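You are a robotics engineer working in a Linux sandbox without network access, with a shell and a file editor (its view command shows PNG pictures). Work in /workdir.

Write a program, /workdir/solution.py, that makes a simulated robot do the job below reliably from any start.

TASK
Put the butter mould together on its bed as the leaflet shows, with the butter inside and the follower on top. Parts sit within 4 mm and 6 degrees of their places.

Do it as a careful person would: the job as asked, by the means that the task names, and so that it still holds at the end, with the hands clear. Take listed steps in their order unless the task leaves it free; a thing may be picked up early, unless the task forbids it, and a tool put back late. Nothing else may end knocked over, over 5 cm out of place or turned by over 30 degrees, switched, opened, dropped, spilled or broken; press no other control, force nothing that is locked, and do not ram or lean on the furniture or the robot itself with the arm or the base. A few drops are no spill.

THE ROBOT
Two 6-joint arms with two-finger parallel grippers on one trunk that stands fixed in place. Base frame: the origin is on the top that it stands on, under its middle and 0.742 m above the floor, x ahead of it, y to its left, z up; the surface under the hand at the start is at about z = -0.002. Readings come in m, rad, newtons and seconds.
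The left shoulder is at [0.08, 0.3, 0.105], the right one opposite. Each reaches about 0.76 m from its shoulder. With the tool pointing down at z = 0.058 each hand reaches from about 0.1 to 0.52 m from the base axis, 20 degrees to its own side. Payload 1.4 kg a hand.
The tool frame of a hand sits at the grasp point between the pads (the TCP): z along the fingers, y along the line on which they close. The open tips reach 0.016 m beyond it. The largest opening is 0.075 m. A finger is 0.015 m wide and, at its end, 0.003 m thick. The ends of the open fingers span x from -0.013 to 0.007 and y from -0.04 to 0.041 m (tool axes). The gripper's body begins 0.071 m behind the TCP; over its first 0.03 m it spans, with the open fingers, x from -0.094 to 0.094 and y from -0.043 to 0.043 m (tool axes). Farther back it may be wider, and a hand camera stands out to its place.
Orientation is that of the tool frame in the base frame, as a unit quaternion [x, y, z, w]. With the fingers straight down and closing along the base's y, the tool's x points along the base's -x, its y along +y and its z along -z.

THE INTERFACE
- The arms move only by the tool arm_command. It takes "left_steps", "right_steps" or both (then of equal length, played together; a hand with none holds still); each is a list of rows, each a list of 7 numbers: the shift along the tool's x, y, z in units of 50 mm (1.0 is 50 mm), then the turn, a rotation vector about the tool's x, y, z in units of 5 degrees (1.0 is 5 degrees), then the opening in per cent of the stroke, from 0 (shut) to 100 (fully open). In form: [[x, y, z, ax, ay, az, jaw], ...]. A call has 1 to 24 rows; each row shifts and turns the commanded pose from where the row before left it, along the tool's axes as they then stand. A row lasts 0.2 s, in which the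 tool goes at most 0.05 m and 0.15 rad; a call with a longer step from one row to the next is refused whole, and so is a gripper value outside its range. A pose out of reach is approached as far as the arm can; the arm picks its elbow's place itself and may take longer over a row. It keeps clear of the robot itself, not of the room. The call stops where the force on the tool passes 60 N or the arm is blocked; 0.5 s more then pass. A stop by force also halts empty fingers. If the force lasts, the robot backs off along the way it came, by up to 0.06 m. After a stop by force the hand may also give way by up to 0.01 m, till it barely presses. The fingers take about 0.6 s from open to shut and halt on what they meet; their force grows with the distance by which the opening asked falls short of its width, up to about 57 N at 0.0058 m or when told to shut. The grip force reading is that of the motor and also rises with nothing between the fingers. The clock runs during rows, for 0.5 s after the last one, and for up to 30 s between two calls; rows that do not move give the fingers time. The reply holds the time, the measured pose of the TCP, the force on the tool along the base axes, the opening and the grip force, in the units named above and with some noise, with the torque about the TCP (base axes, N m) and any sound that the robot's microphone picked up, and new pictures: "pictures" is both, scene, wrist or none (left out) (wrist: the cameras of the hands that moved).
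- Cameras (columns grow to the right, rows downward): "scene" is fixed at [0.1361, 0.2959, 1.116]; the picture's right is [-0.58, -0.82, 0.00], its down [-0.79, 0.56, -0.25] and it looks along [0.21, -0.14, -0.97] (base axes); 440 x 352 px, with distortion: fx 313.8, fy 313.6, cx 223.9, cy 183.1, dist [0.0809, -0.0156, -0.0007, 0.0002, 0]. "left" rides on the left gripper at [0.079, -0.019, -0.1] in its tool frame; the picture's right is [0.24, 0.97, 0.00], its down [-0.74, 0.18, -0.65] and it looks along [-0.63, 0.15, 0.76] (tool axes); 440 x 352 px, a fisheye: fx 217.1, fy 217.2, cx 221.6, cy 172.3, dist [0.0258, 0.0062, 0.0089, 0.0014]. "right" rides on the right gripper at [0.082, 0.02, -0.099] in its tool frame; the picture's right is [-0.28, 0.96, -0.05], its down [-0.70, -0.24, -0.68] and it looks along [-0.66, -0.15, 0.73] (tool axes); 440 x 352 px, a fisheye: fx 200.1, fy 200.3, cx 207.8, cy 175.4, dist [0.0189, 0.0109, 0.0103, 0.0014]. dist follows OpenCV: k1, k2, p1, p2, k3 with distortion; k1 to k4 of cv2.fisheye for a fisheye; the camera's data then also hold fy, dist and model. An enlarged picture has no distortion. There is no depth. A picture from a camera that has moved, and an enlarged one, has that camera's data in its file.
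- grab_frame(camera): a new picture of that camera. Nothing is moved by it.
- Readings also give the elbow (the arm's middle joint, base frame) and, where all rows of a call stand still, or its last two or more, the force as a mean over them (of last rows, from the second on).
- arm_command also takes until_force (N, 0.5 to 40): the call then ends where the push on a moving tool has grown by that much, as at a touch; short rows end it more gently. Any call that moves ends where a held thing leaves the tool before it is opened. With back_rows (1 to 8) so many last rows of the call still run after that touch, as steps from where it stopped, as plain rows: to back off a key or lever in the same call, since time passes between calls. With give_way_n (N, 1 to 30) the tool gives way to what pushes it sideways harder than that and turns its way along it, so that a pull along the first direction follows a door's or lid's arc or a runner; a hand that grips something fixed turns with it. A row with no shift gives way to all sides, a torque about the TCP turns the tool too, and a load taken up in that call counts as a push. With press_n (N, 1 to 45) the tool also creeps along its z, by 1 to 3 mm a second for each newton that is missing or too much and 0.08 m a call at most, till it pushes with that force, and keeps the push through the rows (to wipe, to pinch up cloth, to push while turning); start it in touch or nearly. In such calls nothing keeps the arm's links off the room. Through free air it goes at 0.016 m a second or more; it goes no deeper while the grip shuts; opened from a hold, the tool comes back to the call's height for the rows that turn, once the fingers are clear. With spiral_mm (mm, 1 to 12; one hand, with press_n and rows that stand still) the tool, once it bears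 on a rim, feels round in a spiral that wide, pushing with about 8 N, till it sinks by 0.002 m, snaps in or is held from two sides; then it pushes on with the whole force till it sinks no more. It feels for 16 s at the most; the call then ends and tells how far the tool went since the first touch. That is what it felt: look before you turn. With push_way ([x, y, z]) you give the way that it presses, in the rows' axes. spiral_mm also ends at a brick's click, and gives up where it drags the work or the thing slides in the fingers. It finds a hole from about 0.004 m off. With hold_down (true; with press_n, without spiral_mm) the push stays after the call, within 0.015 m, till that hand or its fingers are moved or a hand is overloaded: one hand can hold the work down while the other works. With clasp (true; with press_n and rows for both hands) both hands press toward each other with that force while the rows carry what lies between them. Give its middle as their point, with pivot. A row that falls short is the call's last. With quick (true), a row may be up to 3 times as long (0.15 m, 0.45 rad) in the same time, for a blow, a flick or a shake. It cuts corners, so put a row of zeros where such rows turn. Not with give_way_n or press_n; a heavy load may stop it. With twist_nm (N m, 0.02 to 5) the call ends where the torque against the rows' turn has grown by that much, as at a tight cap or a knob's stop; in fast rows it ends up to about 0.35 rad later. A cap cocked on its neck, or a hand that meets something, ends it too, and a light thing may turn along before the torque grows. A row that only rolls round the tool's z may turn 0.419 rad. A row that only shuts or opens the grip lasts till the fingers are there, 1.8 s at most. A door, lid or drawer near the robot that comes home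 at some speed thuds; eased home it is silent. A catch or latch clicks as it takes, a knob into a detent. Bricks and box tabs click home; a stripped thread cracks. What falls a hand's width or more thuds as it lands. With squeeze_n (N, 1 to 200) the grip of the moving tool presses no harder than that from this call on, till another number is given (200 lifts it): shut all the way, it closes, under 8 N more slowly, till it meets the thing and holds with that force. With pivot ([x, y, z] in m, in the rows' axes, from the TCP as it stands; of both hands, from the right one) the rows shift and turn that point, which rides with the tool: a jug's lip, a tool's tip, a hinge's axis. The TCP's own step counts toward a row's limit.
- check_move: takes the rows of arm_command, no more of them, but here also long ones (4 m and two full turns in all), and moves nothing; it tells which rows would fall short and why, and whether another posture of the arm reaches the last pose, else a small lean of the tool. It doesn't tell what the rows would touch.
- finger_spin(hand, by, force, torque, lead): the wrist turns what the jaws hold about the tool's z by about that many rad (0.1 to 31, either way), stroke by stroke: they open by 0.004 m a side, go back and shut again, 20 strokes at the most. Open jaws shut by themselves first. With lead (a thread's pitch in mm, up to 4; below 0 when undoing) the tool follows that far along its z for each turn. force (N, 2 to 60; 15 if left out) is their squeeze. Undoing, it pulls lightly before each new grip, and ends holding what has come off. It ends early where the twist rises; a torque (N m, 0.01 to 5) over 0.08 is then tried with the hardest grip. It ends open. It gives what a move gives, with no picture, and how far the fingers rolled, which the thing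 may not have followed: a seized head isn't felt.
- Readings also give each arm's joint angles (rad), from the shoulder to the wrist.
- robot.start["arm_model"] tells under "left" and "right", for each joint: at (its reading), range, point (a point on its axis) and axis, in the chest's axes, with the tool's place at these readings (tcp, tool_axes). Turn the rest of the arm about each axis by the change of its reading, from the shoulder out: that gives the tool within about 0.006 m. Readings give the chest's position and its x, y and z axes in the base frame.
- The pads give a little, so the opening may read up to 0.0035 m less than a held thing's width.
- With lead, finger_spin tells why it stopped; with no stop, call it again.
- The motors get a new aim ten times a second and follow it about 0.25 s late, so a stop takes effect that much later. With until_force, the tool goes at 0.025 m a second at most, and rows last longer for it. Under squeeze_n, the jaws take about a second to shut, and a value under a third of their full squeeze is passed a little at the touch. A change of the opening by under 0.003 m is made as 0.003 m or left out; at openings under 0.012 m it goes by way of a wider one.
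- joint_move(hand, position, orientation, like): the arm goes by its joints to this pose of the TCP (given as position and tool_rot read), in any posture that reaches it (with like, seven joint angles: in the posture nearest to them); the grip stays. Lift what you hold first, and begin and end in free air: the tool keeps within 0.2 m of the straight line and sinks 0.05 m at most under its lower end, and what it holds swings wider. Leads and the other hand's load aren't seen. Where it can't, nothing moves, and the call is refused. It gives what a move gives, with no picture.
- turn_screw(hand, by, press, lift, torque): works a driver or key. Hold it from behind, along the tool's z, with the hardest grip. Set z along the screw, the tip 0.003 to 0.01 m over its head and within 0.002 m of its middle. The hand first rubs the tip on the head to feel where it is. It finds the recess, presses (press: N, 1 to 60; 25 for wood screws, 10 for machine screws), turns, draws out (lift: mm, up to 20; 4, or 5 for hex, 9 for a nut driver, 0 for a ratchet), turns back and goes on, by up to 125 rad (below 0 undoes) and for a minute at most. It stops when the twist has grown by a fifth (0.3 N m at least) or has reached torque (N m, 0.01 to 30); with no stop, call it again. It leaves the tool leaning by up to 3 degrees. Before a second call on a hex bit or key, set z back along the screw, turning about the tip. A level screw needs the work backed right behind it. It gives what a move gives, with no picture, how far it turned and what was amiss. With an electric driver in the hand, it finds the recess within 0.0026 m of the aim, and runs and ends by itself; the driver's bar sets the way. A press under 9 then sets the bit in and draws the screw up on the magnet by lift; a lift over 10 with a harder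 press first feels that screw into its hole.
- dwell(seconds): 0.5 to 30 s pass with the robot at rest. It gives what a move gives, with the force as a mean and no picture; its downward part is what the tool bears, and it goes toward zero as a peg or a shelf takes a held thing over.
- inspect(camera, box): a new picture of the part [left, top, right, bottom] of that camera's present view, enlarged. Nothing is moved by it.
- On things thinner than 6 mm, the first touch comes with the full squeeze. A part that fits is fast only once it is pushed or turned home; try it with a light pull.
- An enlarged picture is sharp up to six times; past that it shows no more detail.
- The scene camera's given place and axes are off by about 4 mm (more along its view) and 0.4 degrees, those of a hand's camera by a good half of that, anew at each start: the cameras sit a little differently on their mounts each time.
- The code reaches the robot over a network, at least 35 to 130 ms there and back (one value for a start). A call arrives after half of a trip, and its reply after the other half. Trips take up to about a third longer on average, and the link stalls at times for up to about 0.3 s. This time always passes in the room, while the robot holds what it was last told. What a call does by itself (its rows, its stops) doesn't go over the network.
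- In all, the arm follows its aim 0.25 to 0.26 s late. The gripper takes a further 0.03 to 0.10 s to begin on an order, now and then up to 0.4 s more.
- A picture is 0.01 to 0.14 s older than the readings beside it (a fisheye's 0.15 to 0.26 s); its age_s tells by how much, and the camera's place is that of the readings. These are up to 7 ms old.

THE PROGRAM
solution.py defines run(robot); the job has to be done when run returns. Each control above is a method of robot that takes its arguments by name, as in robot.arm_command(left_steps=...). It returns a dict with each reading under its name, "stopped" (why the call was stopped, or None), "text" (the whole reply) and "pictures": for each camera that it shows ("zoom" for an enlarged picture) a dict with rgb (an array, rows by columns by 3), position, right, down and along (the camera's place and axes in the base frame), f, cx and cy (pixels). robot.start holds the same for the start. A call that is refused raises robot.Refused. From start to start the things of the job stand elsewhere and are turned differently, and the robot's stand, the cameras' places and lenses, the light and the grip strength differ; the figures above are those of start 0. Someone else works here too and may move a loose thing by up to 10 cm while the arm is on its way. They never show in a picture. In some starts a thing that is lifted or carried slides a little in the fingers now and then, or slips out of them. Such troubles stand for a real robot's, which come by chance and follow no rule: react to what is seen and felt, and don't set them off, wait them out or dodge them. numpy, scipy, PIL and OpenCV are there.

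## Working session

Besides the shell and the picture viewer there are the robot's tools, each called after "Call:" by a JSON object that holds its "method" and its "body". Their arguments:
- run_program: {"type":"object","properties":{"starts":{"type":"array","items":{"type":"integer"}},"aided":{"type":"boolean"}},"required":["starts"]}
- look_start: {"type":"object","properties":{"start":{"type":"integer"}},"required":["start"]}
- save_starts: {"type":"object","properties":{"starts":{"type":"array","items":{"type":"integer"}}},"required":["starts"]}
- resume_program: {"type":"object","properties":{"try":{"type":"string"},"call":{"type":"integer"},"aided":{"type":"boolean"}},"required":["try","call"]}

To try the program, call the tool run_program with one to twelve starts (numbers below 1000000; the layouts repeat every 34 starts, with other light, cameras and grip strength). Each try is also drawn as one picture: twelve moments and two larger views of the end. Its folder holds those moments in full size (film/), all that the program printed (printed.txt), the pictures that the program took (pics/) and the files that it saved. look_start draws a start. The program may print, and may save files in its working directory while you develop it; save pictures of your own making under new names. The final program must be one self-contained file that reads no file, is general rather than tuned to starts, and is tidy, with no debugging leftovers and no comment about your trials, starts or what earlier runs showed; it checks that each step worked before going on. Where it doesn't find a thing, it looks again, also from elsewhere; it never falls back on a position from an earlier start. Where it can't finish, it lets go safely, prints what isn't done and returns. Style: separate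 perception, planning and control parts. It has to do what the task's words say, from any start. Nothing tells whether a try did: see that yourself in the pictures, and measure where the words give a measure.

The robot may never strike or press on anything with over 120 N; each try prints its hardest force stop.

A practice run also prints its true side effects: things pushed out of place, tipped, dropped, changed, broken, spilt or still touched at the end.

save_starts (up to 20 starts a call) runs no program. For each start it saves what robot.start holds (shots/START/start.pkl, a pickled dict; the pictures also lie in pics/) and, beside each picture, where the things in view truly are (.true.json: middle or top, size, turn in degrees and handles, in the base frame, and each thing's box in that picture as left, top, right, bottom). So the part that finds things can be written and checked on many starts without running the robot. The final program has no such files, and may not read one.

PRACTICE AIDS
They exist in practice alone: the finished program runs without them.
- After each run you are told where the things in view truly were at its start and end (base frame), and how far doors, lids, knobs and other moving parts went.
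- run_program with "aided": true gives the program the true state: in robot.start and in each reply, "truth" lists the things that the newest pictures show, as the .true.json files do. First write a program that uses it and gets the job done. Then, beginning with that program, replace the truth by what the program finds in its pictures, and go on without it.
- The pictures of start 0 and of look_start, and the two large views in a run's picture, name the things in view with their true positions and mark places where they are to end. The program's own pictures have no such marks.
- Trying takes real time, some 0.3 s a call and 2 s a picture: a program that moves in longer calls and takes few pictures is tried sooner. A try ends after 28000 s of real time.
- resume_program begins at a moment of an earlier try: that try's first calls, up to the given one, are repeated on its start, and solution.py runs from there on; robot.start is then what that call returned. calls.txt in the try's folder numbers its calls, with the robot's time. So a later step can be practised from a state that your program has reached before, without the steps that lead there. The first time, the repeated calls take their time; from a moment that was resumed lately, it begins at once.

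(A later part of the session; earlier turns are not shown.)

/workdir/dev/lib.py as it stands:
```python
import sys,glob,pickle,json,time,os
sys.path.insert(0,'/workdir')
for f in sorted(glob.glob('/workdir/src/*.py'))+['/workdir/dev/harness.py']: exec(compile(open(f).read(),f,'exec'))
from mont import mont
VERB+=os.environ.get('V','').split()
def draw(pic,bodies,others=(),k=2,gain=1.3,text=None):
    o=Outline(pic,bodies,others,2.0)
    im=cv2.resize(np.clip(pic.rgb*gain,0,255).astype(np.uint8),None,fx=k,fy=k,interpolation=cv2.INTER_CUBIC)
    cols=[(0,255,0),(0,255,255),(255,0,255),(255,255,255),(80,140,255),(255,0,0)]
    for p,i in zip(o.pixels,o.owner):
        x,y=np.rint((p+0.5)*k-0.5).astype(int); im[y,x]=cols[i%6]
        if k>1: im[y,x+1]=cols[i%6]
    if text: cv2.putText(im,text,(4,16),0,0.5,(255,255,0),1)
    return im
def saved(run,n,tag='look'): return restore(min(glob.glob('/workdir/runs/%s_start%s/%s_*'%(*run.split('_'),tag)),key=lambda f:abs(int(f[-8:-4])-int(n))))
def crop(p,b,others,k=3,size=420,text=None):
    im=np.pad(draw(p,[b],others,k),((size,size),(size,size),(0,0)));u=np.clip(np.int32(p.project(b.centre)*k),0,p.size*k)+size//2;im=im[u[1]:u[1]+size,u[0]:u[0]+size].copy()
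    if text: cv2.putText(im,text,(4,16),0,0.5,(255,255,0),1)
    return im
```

```bash
cd /workdir && diff solution.py final_069.py.txt; ls runs/080_start638 | grep ck_; cat dev/why.py dev/plan.py dev/stuck.py; sed -n '/^class Kinematics/,/^class [A-Z]/p' src/*.py | head -90; sed -n '/^def robot_stand/,/^class /p' src/*.py | head -30
```

```text
2794,2795c2794
<         is still due when they touch, each order is the widest that still takes them to the goal, and is at once
<         followed by a wider one, too near to be carried out.
---
>         is still due when they touch, each order is at once followed by a wider one, too near to be carried out.
2797c2796
<         span, wanted = width + 6 * MM, 3.3
---
>         span, wanted = width + 4 * MM, 3.3
2801c2800
<             opening, felt = self.feel(goal + np.array([0.44, 1.45, 1.45]) * MM, 4)
---
>             opening, felt = self.feel(goal + np.array([0.25, 1.45, 1.45]) * MM, 4)
2815c2814
<         for step, doubt in ((3.5, 0.16), (-3.5, 0.08), (3.5, 0.04), (-3.5, 0.02)):
---
>         for step, doubt in ((3.5, 0.16), (-3.5, 0.08), (3.5, 0.04)):
ck_0043.pkl
ck_0071.pkl
ck_0098.pkl
ck_0127.pkl
ck_0158.pkl
ck_0221.pkl
ck_0274.pkl
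ck_0308.pkl
ck_0353.pkl
ck_0426.pkl
ck_0492.pkl
ck_0555.pkl
ck_0625.pkl
ck_0649.pkl
ck_0660.pkl
ck_0712.pkl
ck_0767.pkl
ck_0796.pkl
ck_0823.pkl
ck_0851.pkl
ck_0881.pkl
ck_1009.pkl
ck_1072.pkl
ck_1111.pkl
exec(open('/workdir/dev/syn.py').read().split("if __name__")[0])
def top(S,p,text):
    im=np.full((380,440,3),255,np.uint8);f=lambda P:np.int32(np.stack([220-P[...,1]*400,340-P[...,0]*400],-1))
    for u in f(S.cells[S.bare>.6]): cv2.circle(im,tuple(u),1,(215,240,215),-1)
    for b in S.bodies+S.cameras.stand[:3]:
        for k in b.shape.blocks[:1 if b.kind=='leaflet' else 9]: cv2.polylines(im,[cv2.convexHull(f(apply(b.world,list(itertools.product(*k)))))],True,(255,0,0) if b is p else (0,0,255) if b.kind=='robot' else (0,0,0))
    cv2.putText(im,text,(4,16),0,.5,(200,0,200));return im
ims=[]
for a in sys.argv[1:]:
    s,k=a.split(':');S=scene_of(s);r=planall(S,[s],k)
    if not r: continue
    p,goals=r;src=np.array([shift(z=.035)@p.local,p.local])
    R=Router(S,p,grips(S.kit,k,S.cameras.limbs['left'].figure,True));f=lambda c:'%d/%s'%(np.isfinite(c).sum(),fmt(c.min((1,2))))
    G=np.array([R.costs(g.track,True).min((1,2))+R.obstruction(g)+g.cost for g in goals]);G0=np.array([R.costs(g.track,False).min((1,2))+g.cost for g in goals])
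    print(a,'src',f(R.costs(src,False)),f(R.costs(src,True)),'goals',fmt(G0.min(0)),fmt(G.min(0)));ims.append(top(S,p,a))
mont(ims,4,'/tmp/a.png')
# plan.py kind RUN... : what advance() would do at the first LEG of that kind (or RUN:n)
exec(open('/workdir/dev/lib.py').read());import re
k=sys.argv[1];VERB+=['CLEAR','SHOVE']
for run in sys.argv[2:]:
    run,_,n=run.partition(':')
    n=n or next(l.split()[0] for l in open('runs/%s_start%s/log.txt'%tuple(run.split('_'))) if re.search('(LEG|SHOVE|CLEAR) '+k,l))
    job=saved(run,n,'ck');job.planner.whim=0;t=time.time()
    def fetch(leg): print(run,n,leg.part.kind,leg.limb.hand,'%.1f'%leg.cost,'w%.0f'%(leg.width*1000),'skew %.0f'%(np.arccos(np.abs(leg.grip[:3,1]).max())/DEG),fmt(leg.grip),fmt(leg.part.world),fmt(leg.spot.track[-1]),'%.0fs'%(time.time()-t))
    job.hands.fetch=job.hands.push=fetch
    try: job.advance(k)
    except Trouble as e: print(run,n,e)
# stuck.py RUN n kind : why no route from a checkpoint
exec(open('/workdir/dev/lib.py').read());exec(open('/workdir/dev/top.py').read())
job=saved(sys.argv[1],sys.argv[2],'ck');S=job.scene;k=sys.argv[3]
for p in job.waiting(k):
    src=job.mould.way_out(p);goals=job.mould.ways_in(p);print(fmt(p.world),len(goals),job.mould.entered(p)[1],'over',job.planner.overturned(p))
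    for need in (0,1):
        R=Router(S,p,grips(S.kit,k,S.cameras.limbs['left'].figure,need));f=lambda c:'%d/%s'%(np.isfinite(c).sum(),fmt(c.min((1,2))))
        G=np.array([R.costs(g.track,True).min((1,2))+R.obstruction(g)+g.cost for g in goals]);G0=np.array([R.costs(g.track,False).min((1,2))+g.cost for g in goals])
        print(need,'src',f(R.costs(src,False)),f(R.costs(src,True)),'goals',fmt(G0),fmt(G))
    rs=rest_spots(S,p,S.kit.rests(k)[0],np.random.default_rng(0));print('rests',len(rs))
im=topview(S);px=lambda p:(int(350-(p[1]-0.1)*700/.9),int(350-(p[0]-.35)*700/.9))
for c in S.cells[S.bare>.6]: cv2.circle(im,px(c),1,(0,200,0),-1)
for r in rs: cv2.circle(im,px(r.track[-1,:3,3]),2,(0,0,255),-1)
cv2.imwrite('/tmp/a.png',im[...,::-1])
class Kinematics:
    """One arm. Its joints are swing, shoulder, elbow, wrist pitch, wrist yaw and roll."""

    SHOULDER_OUT, SHOULDER_HEIGHT = 0.02, 0.105
    UPPER, FORE, FORE_BEND, WRIST = 0.264, 0.25224, 0.24017, 0.074
    TOOL = np.array([0.0441, 0.0, 0.16625])
    LOW = np.array([-2.58, -1.535, 0.30, -1.535, -1.535, -2.059])
    HIGH = np.array([2.58, 2.059, 3.05, 1.535, 1.535, 2.059])

    def __init__(self, hand):
        self.side = 1 if hand == "left" else -1
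        self.foot = np.array([0.06, 0.3 * self.side, 0.0])
        self.offsets = np.zeros(6)      # from the joints' readings to their true angles

    def limits(self):
        """The lowest and highest readings; the true angles have to keep within the joints' ranges as well."""
        return self.LOW - np.minimum(self.offsets, 0), self.HIGH - np.maximum(self.offsets, 0)

    def confine(self, q):
        """The nearest readings that the joints can take; an overstretched arm is drawn back along its line."""
        low, high = self.limits()
        return np.clip(q + np.maximum(low - q, 0)[..., 2:3] * (0, -0.49, 1, -0.51, 0, 0), low, high)

    def chain(self, q):
        """Shoulder, elbow, wrist pitch and wrist yaw points, and the tool pose."""
        q = np.asarray(q, float)
        out = np.stack([np.cos(q[..., 0]), np.sin(q[..., 0]), 0 * q[..., 0]], -1)
        points = [self.foot + self.SHOULDER_OUT * out + self.SHOULDER_HEIGHT * UP]
        pitch = q[..., 1] + q[..., 2] + q[..., 3]
        links = ((self.UPPER, q[..., 1]), (self.FORE, q[..., 1] + q[..., 2] - self.FORE_BEND), (self.WRIST, pitch))
        for length, angle in links:
            points.append(points[-1] + length * (np.sin(angle)[..., None] * out + np.cos(angle)[..., None] * UP))
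        tool = np.zeros(q.shape[:-1] + (4, 4))
        tool[..., :3, :3] = (axis_turns(2, q[..., 0]) @ axis_turns(1, pitch)
                             @ axis_turns(0, q[..., 4]) @ axis_turns(2, q[..., 5]))
        tool[..., :3, 3] = points[-1] + tool[..., :3, :3] @ self.TOOL
        tool[..., 3, 3] = 1
        return np.stack(points, -2), tool

    def forward(self, q):
        return self.chain(q)[1]

    def jacobian(self, q):
        """The tool's twist for a turn of each joint, as columns."""
        return twist_between(self.forward(q), self.forward(q + 1e-5 * np.eye(6))).T / 1e-5

    def solve(self, tool):
        """Joint angles for tool poses; margin() tells whether the arm can take them."""
        wrist = tool[..., :3, 3] - tool[..., :3, :3] @ self.TOOL - self.foot
        swing = np.arctan2(wrist[..., 1], wrist[..., 0])
        r = axis_turns(2, -swing) @ tool[..., :3, :3]
        pitch = np.arctan2(r[..., 0, 2], r[..., 2, 2]) % (2 * np.pi)
        yaw = -np.arcsin(np.clip(r[..., 1, 2], -1, 1))
        roll = np.arctan2(r[..., 1, 0], r[..., 1, 1])
        out = norm(wrist[..., :2]) - self.SHOULDER_OUT - self.WRIST * np.sin(pitch)
        up = wrist[..., 2] - self.SHOULDER_HEIGHT - self.WRIST * np.cos(pitch)
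        cosine = (out ** 2 + up ** 2 - self.UPPER ** 2 - self.FORE ** 2) / (2 * self.UPPER * self.FORE)
        bend = np.arccos(np.clip(cosine, -1, 1)) - np.maximum(cosine - 1, 0)
        shoulder = np.arctan2(out, up) - np.arctan2(self.FORE * np.sin(bend), self.UPPER + self.FORE * np.cos(bend))
        elbow = bend + self.FORE_BEND
        return np.stack([swing, shoulder, elbow, pitch - shoulder - elbow, yaw, roll], -1)

    def margin(self, q):
        """The angle left to the nearest joint limit; negative where out of reach."""
        low, high = self.limits()
        return np.minimum(q - low, high - q).min(-1)


# ======================================================================================
# Models of the things
# ======================================================================================

TABLE, WALNUT, MAPLE, TEAK, BRASS, BUTTER, BEECH, WHITE, HOLE, ROBOT = range(10)
TINTS, TINT_SPREADS = np.array([       # counted from the table's tint
    [(0.0, 0.0, 0.0), (0.3, 0.055, 0.028)], [(-0.5, 0.3, 0.16), (0.33, 0.2, 0.09)],
    [(-0.15, 0.53, 0.03), (0.4, 0.2, 0.1)], [(-0.55, 0.55, 0.19), (0.4, 0.27, 0.12)],
    [(-0.35, 0.7, -0.07), (0.45, 0.35, 0.1)], [(0.35, 0.44, -0.16), (0.25, 0.2, 0.07)],
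    [(0.0, 0.46, 0.04), (0.35, 0.16, 0.09)], [(0.5, -0.1, -0.03), (0.2, 0.12, 0.06)],
    [(-1.2, 0.0, 0.05), (0.4, 0.2, 0.1)], [(-0.8, -0.35, -0.03), (0.4, 0.2, 0.1)]], np.float32).transpose(1, 0, 2)
TINT_AXES = np.array([(0.25, 0.35, 0.15), (0.95, 0.07, -0.87), (0.825, -1.2, 0.375)], np.float32)


def tint(rgb):
    """Lightness, warmth and redness; their differences do not depend on exposure or colour cast."""
    return np.log(np.asarray(rgb, np.float32) + 10) @ TINT_AXES.T


class Hue:
def robot_stand():
    """The arms' feet and the mast between them."""
    foot = robot_shape([(-44, 44), (-107, 107), (-20, -3)],
                       *[[(-x, x), (-y, y), (0, 75)] for x, y in ((37, 20), (30, 30), (20, 37))],
                       *[[(-x, x + 12), (-y, y), (72, 138)] for x, y in ((40, 28), (30, 40), (18, 48))],
                       guards=[[(-36, 36), (-100, 100), (-10, 53)]])
    mast = robot_shape(*[[(-x, x), (-y, y), (-10, 70)] for x, y in ((50, 18), (38, 38), (18, 50))],
                       [(-40, 28), (-28, 28), (0, 130)])
    pole = robot_shape([(-22, 22), (-22, 22), (0, 750)])
    return [Body("robot", foot, shift(*Kinematics(hand).foot)) for hand in HANDS] + [
        Body("robot", mast), Body("robot", pole, shift(z=0.08) @ turn(y=-16 * DEG))]


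# ======================================================================================
# Perception
# ======================================================================================

class Picture:
```

```bash
cd /workdir && ls && ls src dev && wc -l src/*.py && ls runs | tail -8
```

```text
bl.sh
build.py
cfg.json
dev
final_069.py.txt
lg.sh
mk.sh
mont.py
pics
pl.sh
runs
sg.sh
sh.sh
shots
solution.py
src
start0
sv
dev:
a4.py
ba.py
barp.py
basic.py
bw.py
cal2.py
chk.py
det.py
det2.py
e1.py
e2.py
e3.py
e4.py
ed.py
endv.py
fall.py
fin.py
fin2.py
fingers.py
flake.py
fric.py
geo.py
gp.py
h_air.py
h_butter.py
h_chk.py
h_deep.py
h_drop.py
h_fric.py
h_id.py
h_lift.py
h_map.py
h_pos.py
h_pre.py
h_sag.py
h_short.py
h_sq.py
h_time.py
h_two.py
h_var.py
h_var2.py
h_wedge.py
harness.py
hue.py
hull.py
lib.py
look.py
lostv.py
main.py
mem.py
mksv.py
mon.sh
pinb.py
pinfit.py
pins.py
plan.py
probe.py
pshapes.py
rect.py
rel.py
replay.py
stat.py
stuck.py
syn.py
top.py
tr.py
two.py
var.py
varplot.py
wat.py
why.py
wrap.py

src:
a_head.py
b_shapes.py
c_kit.py
d_vision.py
e_search.py
f_scene.py
g_room.py
h_route.py
i_control.py
j_job.py
   201 src/a_head.py
   238 src/b_shapes.py
   227 src/c_kit.py
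   266 src/d_vision.py
   381 src/e_search.py
   588 src/f_scene.py
   197 src/g_room.py
   547 src/h_route.py
   215 src/i_control.py
   459 src/j_job.py
  3319 total
077_start367
077_start634
078_start366
078_start367
079_start366
079_start367
080_start634
080_start638
```

```bash
cd /workdir && cat dev/stuck.py dev/plan.py && cat build.py && cat mk.sh
```

```text
# stuck.py RUN n kind : why no route from a checkpoint
exec(open('/workdir/dev/lib.py').read());exec(open('/workdir/dev/top.py').read())
job=saved(sys.argv[1],sys.argv[2],'ck');S=job.scene;k=sys.argv[3]
for p in job.waiting(k):
    src=job.mould.way_out(p);goals=job.mould.ways_in(p);print(fmt(p.world),len(goals),job.mould.entered(p)[1],'over',job.planner.overturned(p))
    for need in (0,1):
        R=Router(S,p,grips(S.kit,k,S.cameras.limbs['left'].figure,need));f=lambda c:'%d/%s'%(np.isfinite(c).sum(),fmt(c.min((1,2))))
        G=np.array([R.costs(g.track,True).min((1,2))+R.obstruction(g)+g.cost for g in goals]);G0=np.array([R.costs(g.track,False).min((1,2))+g.cost for g in goals])
        print(need,'src',f(R.costs(src,False)),f(R.costs(src,True)),'goals',fmt(G0),fmt(G))
    rs=rest_spots(S,p,S.kit.rests(k)[0],np.random.default_rng(0));print('rests',len(rs))
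im=topview(S);px=lambda p:(int(350-(p[1]-0.1)*700/.9),int(350-(p[0]-.35)*700/.9))
for c in S.cells[S.bare>.6]: cv2.circle(im,px(c),1,(0,200,0),-1)
for r in rs: cv2.circle(im,px(r.track[-1,:3,3]),2,(0,0,255),-1)
cv2.imwrite('/tmp/a.png',im[...,::-1])
# plan.py kind RUN... : what advance() would do at the first LEG of that kind (or RUN:n)
exec(open('/workdir/dev/lib.py').read());import re
k=sys.argv[1];VERB+=['CLEAR','SHOVE']
for run in sys.argv[2:]:
    run,_,n=run.partition(':')
    n=n or next(l.split()[0] for l in open('runs/%s_start%s/log.txt'%tuple(run.split('_'))) if re.search('(LEG|SHOVE|CLEAR) '+k,l))
    job=saved(run,n,'ck');job.planner.whim=0;t=time.time()
    def fetch(leg): print(run,n,leg.part.kind,leg.limb.hand,'%.1f'%leg.cost,'w%.0f'%(leg.width*1000),'skew %.0f'%(np.arccos(np.abs(leg.grip[:3,1]).max())/DEG),fmt(leg.grip),fmt(leg.part.world),fmt(leg.spot.track[-1]),'%.0fs'%(time.time()-t))
    job.hands.fetch=job.hands.push=fetch
    try: job.advance(k)
    except Trouble as e: print(run,n,e)
import glob,re,ast
text=''.join(open(f).read() for f in sorted(glob.glob('/workdir/src/*.py')))
out=[l for l in text.split('\n') if not re.match(r'\s*(if .*: )?debug(_save)?\(',l)]
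text='\n'.join(out).rstrip()+'\n\n\ndef run(robot):\n    Job(robot).run()\n'
ast.parse(text);assert 'debug' not in text and 'REC.' not in text
open('/workdir/solution.py','w').write(text);print(len(out),'lines')
#!/bin/bash
cd /workdir; echo "${1:-{\}}" > cfg.json; (cat src/*.py dev/harness.py; echo "CFG=$(cat cfg.json)"; cat dev/main.py) > solution.py; python -c "import ast;ast.parse(open('solution.py').read())"
```

```bash
cd /workdir && cat src/g_room.py src/a_head.py
```

```text
# ======================================================================================
# Planning
# ======================================================================================

WIDEST = 0.075


def shortfall(value, wanted):
    return (np.maximum(wanted - value, 0) / wanted) ** 2


class Room:
    """What one arm has to keep off: table, things, the robot itself, and what lies beyond the work."""

    HEED = 0.04
    BERTHS = dict(robot=0.003, leaflet=-0.015)

    def __init__(self, scene, limb, part=None, neighbour=None):
        self.limb, self.level = limb, scene.level
        self.bodies = [body for body in scene.bodies + scene.cameras.stand if body is not part]
        self.neighbour = neighbour
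        self.shunned = scene.cameras.stand[:3] + scene.of_kind("leaflet")
        work = np.concatenate([apply(body.world, body.shape.corners) for body in scene.bodies if body.kind != "leaflet"]
                              + [[other.kin.foot + (x, 0, 0) for x in (-0.05, 0.08)]
                                 for other in scene.cameras.limbs.values()])
        self.fence = ConvexHull(work[:, :2]).equations
        self.back = scene.bed.local[:3, 1], (work @ scene.bed.local[:3, 1]).max()
        swings = [np.arctan2(*(body.centre - limb.kin.foot)[1::-1]) for body in [scene.bed] + scene.marks()]
        self.swings = max(min(*swings, 0) - 0.3, -1.7), min(max(*swings, 0) + 0.3, 1.7)
        read = np.array([(swings[0], 0.3, 1.7, 1.0, 0, 0), (swings[0], 0.95, 0.65, 1.1, 0, 0)])    # folded, stretched
        true = limb.kin.solve(np.array([nudged(tool, limb.calibration.error(tool, limb.load)[0])
                                        for tool in limb.kin.forward(read)]))
        self.offsets, self.slacks, self.local_offsets = read - true, self.slack(true), {}

    @staticmethod
    def slack(q):
        """How strongly the joint angles answer to a shift of the wrist."""
        return 1 / np.maximum(q[..., 2:3] - Kinematics.FORE_BEND, 0.15)

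    def balls(self, q, opening, cargo=None):
        """Centres and radii of the balls that cover arm, hand and the points of a cargo, for many postures."""
        hand = self.limb.figure.hand_balls(opening)
        if cargo is not None:
            hand = np.vstack([hand, np.pad(cargo, ((0, 0), (0, 1)))])
        tools = self.limb.kin.forward(q)
        centres, radii = self.limb.figure.arm_balls(q)
        carried = hand[:, :3] @ tools[:, :3, :3].transpose(0, 2, 1) + tools[:, None, :3, 3]
        return np.float32(np.concatenate([centres, carried], 1)), np.float32(np.append(radii, hand[:, 3]))

    def outside(self, points):
        return (points[..., :2] @ self.fence[:, :2].T + self.fence[:, 2]).max(-1)

    def clearance(self, q, opening, cargo=None):
        """For each posture the narrowest gap, and a cost for nearing stand or leaflet, or for leaving the work."""
        centres, radii = self.balls(q, opening, cargo)
        big = np.flatnonzero(radii > 0.013)
        hand = np.append(big[big >= 10], np.arange(10, len(radii), 6))
        own = (norm(centres[:, hand, None] - centres[:, None, :6]) - radii[hand, None] - radii[:6]).min((1, 2))
        heights = centres[..., 2] - radii - self.level
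        gaps = np.minimum(np.minimum(heights, 1.8 * heights) + 0.004, self.HEED)
        distances = gaps_between(self.shunned, centres[:, hand].reshape(-1, 3)).reshape(len(q), -1)
        cramped = shortfall(distances - radii[hand], 0.03).max(1)
        for body in self.bodies:
            blocks = body.shape.blocks
            bounds = apply(body.world, list(itertools.product(*zip(blocks[..., 0].min(0), blocks[..., 1].max(0)))))
            berth, near = self.BERTHS.get(body.kind, 0), np.arange(len(radii)) > 0
            for axis in range(3):
                reach = np.ptp(bounds[:, axis]) / 2 + radii + berth + gaps
                near = near & (np.abs(centres[..., axis] - bounds[:, axis].mean()) < reach)
            found = gaps_to(blocks, np.float32(apply(inverse(body.world), centres[near])))
            gaps[near] = np.minimum(gaps[near], found - np.broadcast_to(radii, near.shape)[near] - berth)
        gap, near = np.minimum(gaps.min(1), own + 0.01), cramped > 0
        if near.any():      # the robot itself refuses postures that by their readings come close to its stand
            read, sizes = self.balls(q[near] + [self.offset(posture) for posture in q[near]], opening)
            apart = gaps_between(self.shunned[:3], read.reshape(-1, 3)).reshape(len(read), -1) - sizes
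            gap[near] = np.minimum(gap[near], apart[:, 10:].min(1) - 0.012)
        if self.neighbour:
            mine = np.append(np.arange(1, 10), hand)
            apart = cdist(centres[:, mine].reshape(-1, 3), self.neighbour[0]) - self.neighbour[1]
            gap = np.minimum(gap, (apart.min(1).reshape(len(q), -1) - radii[mine]).min(1) - 0.015)
        return gap, self.trespass(centres[:, big], radii[big]) + 3 * cramped

    def trespass(self, centres, radii):
        """For each set of balls, a cost for going low outside the work or far behind it, where things may stand."""
        out = np.minimum(self.outside(centres) + radii - 0.08, 0.27 + radii - centres[..., 2])
        out = np.maximum(out, 2 * (centres @ self.back[0] + radii - self.back[1] - 0.11))
        return (np.maximum(out.max(1), 0) / 0.05) ** 2

    def reading(self, q):
        """Roughly what the joints read in true postures."""
        share = np.minimum((self.slack(q) - self.slacks[0]) / (self.slacks[1] - self.slacks[0]), 2.5)
        return q + self.offsets[0] + share * (self.offsets[1] - self.offsets[0])

    def offset(self, posture):
        """From a true posture to its readings, more exactly; like postures share it."""
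        cell, kin = tuple(np.round(3 * posture)), self.limb.kin
        if cell not in self.local_offsets:
            tool = kin.forward(posture)
            error = self.limb.calibration.error(tool, self.limb.load)[0]
            self.local_offsets[cell] = wrap(kin.solve(tool) - kin.solve(nudged(tool, error)))
        return self.local_offsets[cell]

    def margin(self, q):
        """The angle left before a joint's limit, or before the wrist or the elbow goes slack."""
        q = self.reading(q)
        return np.minimum(self.limb.kin.margin(q), np.minimum(1.4 - np.abs(q[..., 4]), (q[..., 2] - 0.4) / 3))

    def bulk(self, q, opening, cargo=None):
        """The room that this arm takes in the given postures, for its neighbour to keep off."""
        centres, radii = self.balls(np.array(q), opening, cargo)
        some = (radii > 0.013) | (np.arange(len(radii)) % 5 == 0)
        return centres[:, some].reshape(-1, 3), np.tile(np.maximum(radii[some], 0.015), len(q))

    def path(self, goal, seed=0):
        """Postures along a short and free way to the goal, bred from bent versions of the straight one."""
        start, opening, cargo = self.limb.posture, self.limb.stance.opening, self.limb.cargo
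        random = np.random.default_rng(seed)
        levers = np.array([0.35, 0.35, 0.3, 0.22, 0.17, 0.08])
        heed, lowness = (self.HEED, 0) if cargo is None else (0.028, 30)      # a part is carried low

        def postures(bends, count):
            share = (1 - np.cos(np.linspace(0, np.pi, count)))[:, None] / 2
            bulge = 4 * share * (1 - share)
            weights = bulge * np.hstack([(1 - share) ** 3 * 2.5, bulge, share ** 3 * 2.5])
            return start + share * (goal - start) + weights @ bends

        def judge(bends, count):
            q = postures(bends, count)
            gap, out = (values.reshape(len(q), -1) for values in self.clearance(q.reshape(-1, 6), opening, cargo))
            steps = norm(np.gradient(q, axis=1) * levers)
            ease = np.minimum(gap[:, [0, -1]].min(1, keepdims=True) - 0.002, 0.004)
            faults = (np.maximum(ease - gap, 0)
                      + 0.2 * np.maximum(min(self.margin(q[0, [0, -1]]).min() - 0.01, 0.03) - self.margin(q), 0))
            height = np.maximum(self.limb.kin.forward(q)[..., 2, 3] - 0.07, 0)
            efforts = steps * (1 + 25 * shortfall(gap, heed) + 3 * out + lowness * height)
            return (efforts + 100 * faults).sum(1), faults.any(1)

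        count = int(np.clip(norm((goal - start) * levers) / 0.018, 10, 32))
        lifts = [(0, 0, 0), (0, -0.06, 0), (0.25, 0.25, 0.25), (0.4, 0.4, 0.4)]
        lifts += [np.multiply(form, lift) for form in ((1, 0, 1), (1, 0.5, 1), (1, -0.3, 0), (0, -0.3, 1))
                  for lift in (0.05, 0.1, 0.2)]
        bends = np.array([np.outer(lift, (0, -1, -0.6, 0.6, 0, 0)) for lift in lifts])
        costs = judge(bends, count)[0]
        for width in (0.15, 0.15, 0.1, 0.1, 0.06, 0.06, 0.03) + (0.5, 0.3, 0.2, 0.1, 0.05) * 4:
            best = np.argsort(costs)[:4]
            fresh = (np.repeat(bends[best], 6, 0)
                     + random.normal(size=(24, 3, 6)) * random.random((24, 1, 1)) * width * 0.35 / levers)
            bends, costs = np.vstack([bends[best], fresh]), np.append(costs[best], judge(fresh, count)[0])
            if width <= 0.05 and not judge(bends[[costs.argmin()]], 3 * count)[1][0]:
                return postures(bends[costs.argmin()], 60)
        raise Trouble("no free way for the %s arm" % self.limb.hand)

    def lookout(self, points, weights, near, keep_off=None, other_eye=None, inertia=0.15):
        """A free posture from which the hand's camera sees much of the points, and how well it sees each."""
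        limb, random = self.limb, np.random.default_rng(len(self.limb.calibration.lessons))
        low, high = (self.swings[0], -0.5, 0.9, -0.2, -1.1, -1.9), (self.swings[1], 1.0, 2.4, 1.45, 1.1, 1.9)
        q = np.vstack([limb.posture, random.uniform(low, high, (6000, 6))])
        tools = limb.kin.forward(q)
        cameras = tools @ limb.figure.mount

        def sights(some):
            local = (points - some[:, None, :3, 3]) @ some[:, :3, :3]
            aim, far, above = unit(local), norm(local), some[:, None, 2, 3] - points[:, 2]
            seen = (aim[..., 2] > 0.7) & (aim[..., 1] < -0.02) & (aim[..., 1] > -0.62)
            return np.float32(seen * np.minimum(near / far, 1) ** 1.5 * np.clip(above / far / 0.6, 0, 1))

        quality = in_batches(sights, 200, cameras)
        worth = quality @ weights / weights.sum() - 0.02 * norm(q - q[0]) - 30 * (np.abs(tools[:, 2, 3] - 0.31) > 0.17)
        worth[0] += inertia or -1
        blocked = keep_off or self.neighbour
        rough = np.concatenate([limb.kin.chain(q)[0][:, 1:], tools[:, None, :3, 3], cameras[:, None, :3, 3]], 1)
        apart = in_batches(lambda some: (cdist(some, blocked[0]) - blocked[1]).min(1), 1000, rough.reshape(-1, 3))
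        worth -= 20 * shortfall(apart.reshape(len(q), -1).min(1), 0.1) + self.trespass(rough, 0.03)
        best = np.argsort(-worth)[:250]
        neighbour, self.neighbour = self.neighbour, blocked
        gap, out = self.clearance(q[best], WIDEST)
        self.neighbour = neighbour
        worth[best] -= 20 * shortfall(gap, 0.035) + out
        best = best[np.argsort(-worth[best])[:16]]
        for i in best:
            eye = cameras[i, :3, 3]
            hidden = shaded(eye, points, *blocked) | (cast(self.bodies, eye, points - eye)[0] > 1.02)
            worth[i] -= (quality[i] * hidden) @ weights / weights.sum()
            quality[i] *= ~hidden
            if other_eye is not None:
                worth[i] -= 0.7 * shaded(other_eye, points, *self.bulk(q[[i]], WIDEST)) @ weights / weights.sum()
        choice = best[worth[best].argmax()]
        debug("lookout", limb.hand, choice, worth[choice], q[choice])
        return q[choice], quality[choice]


def shaded(eye, points, centres, radii):
    """Tells for each point whether one of the balls lies between it and the eye."""
    along = np.clip(unit(points - eye) @ (centres - eye).T, 0, norm(points - eye)[:, None] - 0.03)
    return (norm(unit(points - eye)[:, None] * along[..., None] - (centres - eye)) < radii).any(1)
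"""Assembles the butter mould: sides, ends, tie bars, pins, butter, follower.

The file has five parts: geometry and models, perception, planning, control, and the job itself.
Poses are 4x4 matrices, lengths are metres and angles radians unless a name says otherwise.
"""
import contextlib
import functools
import itertools

import cv2
import numpy as np
from scipy import ndimage, optimize
from scipy.spatial import ConvexHull
from scipy.spatial.distance import cdist
from scipy.spatial.transform import Rotation

cv2.setNumThreads(1)

MM = 0.001
DEG = np.pi / 180
UP = np.array([0.0, 0.0, 1.0])
HANDS = ("left", "right")


class Trouble(Exception):
    """A step did not work."""


MISHAPS = (Trouble, ValueError, IndexError, ArithmeticError, cv2.error)     # a picture may also defeat the arithmetic


# ======================================================================================
# Geometry
# ======================================================================================

def norm(v):
    return np.sqrt(np.einsum("...i,...i->...", v, v))


def unit(v):
    v = np.asarray(v, float)
    return v / np.maximum(norm(v), 1e-12)[..., None]


def in_batches(function, size, *arrays):
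    """Applies a function to so many rows of the arrays at a time, which spares memory."""
    return np.concatenate([function(*(array[first:first + size] for array in arrays))
                           for first in range(0, max(len(arrays[0]), 1), size)])


def wrap(angle):
    return (angle + np.pi) % (2 * np.pi) - np.pi


def pose(rotation=None, position=(0, 0, 0)):
    out = np.eye(4)
    if rotation is not None:
        out[:3, :3] = rotation
    out[:3, 3] = position
    return out


def shift(x=0.0, y=0.0, z=0.0):
    return pose(None, (x, y, z))


def turn(x=0.0, y=0.0, z=0.0):
    return pose(cv2.Rodrigues(np.array([x, y, z], float))[0])


def inverse(t):
    out = np.zeros_like(t)
    back = np.swapaxes(t[..., :3, :3], -1, -2)
    out[..., :3, :3] = back
    out[..., :3, 3] = -np.einsum("...ij,...j->...i", back, t[..., :3, 3])
    out[..., 3, 3] = 1
    return out


def apply(t, points):
    return np.asarray(points, float) @ t[:3, :3].T + t[:3, 3]


def rotvec(rotation):
    return Rotation.from_matrix(rotation[..., :3, :3]).as_rotvec()


def nudged(t, twist):
    """The pose shifted by twist[:3] and turned by twist[3:] in its own axes."""
    return t @ shift(*twist[:3]) @ turn(*twist[3:])


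def twist_between(a, b):
    """The twist for which nudged(a, twist) is b."""
    step = inverse(a) @ b
    return np.concatenate([step[..., :3, 3], rotvec(step)], axis=-1)


def size_of(twist, lever=0.12):
    """The larger of a twist's shift and of how far it turns the end of a lever."""
    return max(norm(twist[:3]), lever * norm(twist[3:]))


def blend(a, b, share):
    return nudged(a, twist_between(a, b) * share)


def carry(t):
    """The matrix that turns a twist of the pose t into the same motion of the frame it is given in."""
    out = np.zeros((6, 6))
    out[:3, :3] = out[3:, 3:] = t[:3, :3]
    out[:3, 3:] = np.cross(t[:3, 3], t[:3, :3].T).T
    return out


def heading(t):
    return np.arctan2(t[1, 0], t[0, 0])


def lean(t):
    """The angle between the pose's z axis and the vertical."""
    return np.arccos(np.clip(t[2, 2], -1, 1))


def axis_turns(axis, angles):
    """Rotation matrices about the x (0), y (1) or z (2) axis."""
    i, j = (axis + 1) % 3, (axis + 2) % 3
    out = np.zeros(np.shape(angles) + (3, 3))
    out[..., axis, axis] = 1
    out[..., i, i] = out[..., j, j] = np.cos(angles)
    out[..., j, i] = np.sin(angles)
    out[..., i, j] = -np.sin(angles)
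    return out


class Kinematics:
    """One arm. Its joints are swing, shoulder, elbow, wrist pitch, wrist yaw and roll."""

    SHOULDER_OUT, SHOULDER_HEIGHT = 0.02, 0.105
    UPPER, FORE, FORE_BEND, WRIST = 0.264, 0.25224, 0.24017, 0.074
    TOOL = np.array([0.0441, 0.0, 0.16625])
    LOW = np.array([-2.58, -1.535, 0.30, -1.535, -1.535, -2.059])
    HIGH = np.array([2.58, 2.059, 3.05, 1.535, 1.535, 2.059])

    def __init__(self, hand):
        self.side = 1 if hand == "left" else -1
        self.foot = np.array([0.06, 0.3 * self.side, 0.0])
        self.offsets = np.zeros(6)      # from the joints' readings to their true angles

    def limits(self):
        """The lowest and highest readings; the true angles have to keep within the joints' ranges as well."""
        return self.LOW - np.minimum(self.offsets, 0), self.HIGH - np.maximum(self.offsets, 0)

    def confine(self, q):
        """The nearest readings that the joints can take; an overstretched arm is drawn back along its line."""
        low, high = self.limits()
        return np.clip(q + np.maximum(low - q, 0)[..., 2:3] * (0, -0.49, 1, -0.51, 0, 0), low, high)

    def chain(self, q):
        """Shoulder, elbow, wrist pitch and wrist yaw points, and the tool pose."""
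        q = np.asarray(q, float)
        out = np.stack([np.cos(q[..., 0]), np.sin(q[..., 0]), 0 * q[..., 0]], -1)
        points = [self.foot + self.SHOULDER_OUT * out + self.SHOULDER_HEIGHT * UP]
        pitch = q[..., 1] + q[..., 2] + q[..., 3]
        links = ((self.UPPER, q[..., 1]), (self.FORE, q[..., 1] + q[..., 2] - self.FORE_BEND), (self.WRIST, pitch))
        for length, angle in links:
            points.append(points[-1] + length * (np.sin(angle)[..., None] * out + np.cos(angle)[..., None] * UP))
        tool = np.zeros(q.shape[:-1] + (4, 4))
        tool[..., :3, :3] = (axis_turns(2, q[..., 0]) @ axis_turns(1, pitch)
                             @ axis_turns(0, q[..., 4]) @ axis_turns(2, q[..., 5]))
        tool[..., :3, 3] = points[-1] + tool[..., :3, :3] @ self.TOOL
        tool[..., 3, 3] = 1
        return np.stack(points, -2), tool

    def forward(self, q):
        return self.chain(q)[1]

    def jacobian(self, q):
        """The tool's twist for a turn of each joint, as columns."""
        return twist_between(self.forward(q), self.forward(q + 1e-5 * np.eye(6))).T / 1e-5

    def solve(self, tool):
        """Joint angles for tool poses; margin() tells whether the arm can take them."""
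        wrist = tool[..., :3, 3] - tool[..., :3, :3] @ self.TOOL - self.foot
        swing = np.arctan2(wrist[..., 1], wrist[..., 0])
        r = axis_turns(2, -swing) @ tool[..., :3, :3]
        pitch = np.arctan2(r[..., 0, 2], r[..., 2, 2]) % (2 * np.pi)
        yaw = -np.arcsin(np.clip(r[..., 1, 2], -1, 1))
        roll = np.arctan2(r[..., 1, 0], r[..., 1, 1])
        out = norm(wrist[..., :2]) - self.SHOULDER_OUT - self.WRIST * np.sin(pitch)
        up = wrist[..., 2] - self.SHOULDER_HEIGHT - self.WRIST * np.cos(pitch)
        cosine = (out ** 2 + up ** 2 - self.UPPER ** 2 - self.FORE ** 2) / (2 * self.UPPER * self.FORE)
        bend = np.arccos(np.clip(cosine, -1, 1)) - np.maximum(cosine - 1, 0)
        shoulder = np.arctan2(out, up) - np.arctan2(self.FORE * np.sin(bend), self.UPPER + self.FORE * np.cos(bend))
        elbow = bend + self.FORE_BEND
        return np.stack([swing, shoulder, elbow, pitch - shoulder - elbow, yaw, roll], -1)

    def margin(self, q):
        """The angle left to the nearest joint limit; negative where out of reach."""
        low, high = self.limits()
        return np.minimum(q - low, high - q).min(-1)
```

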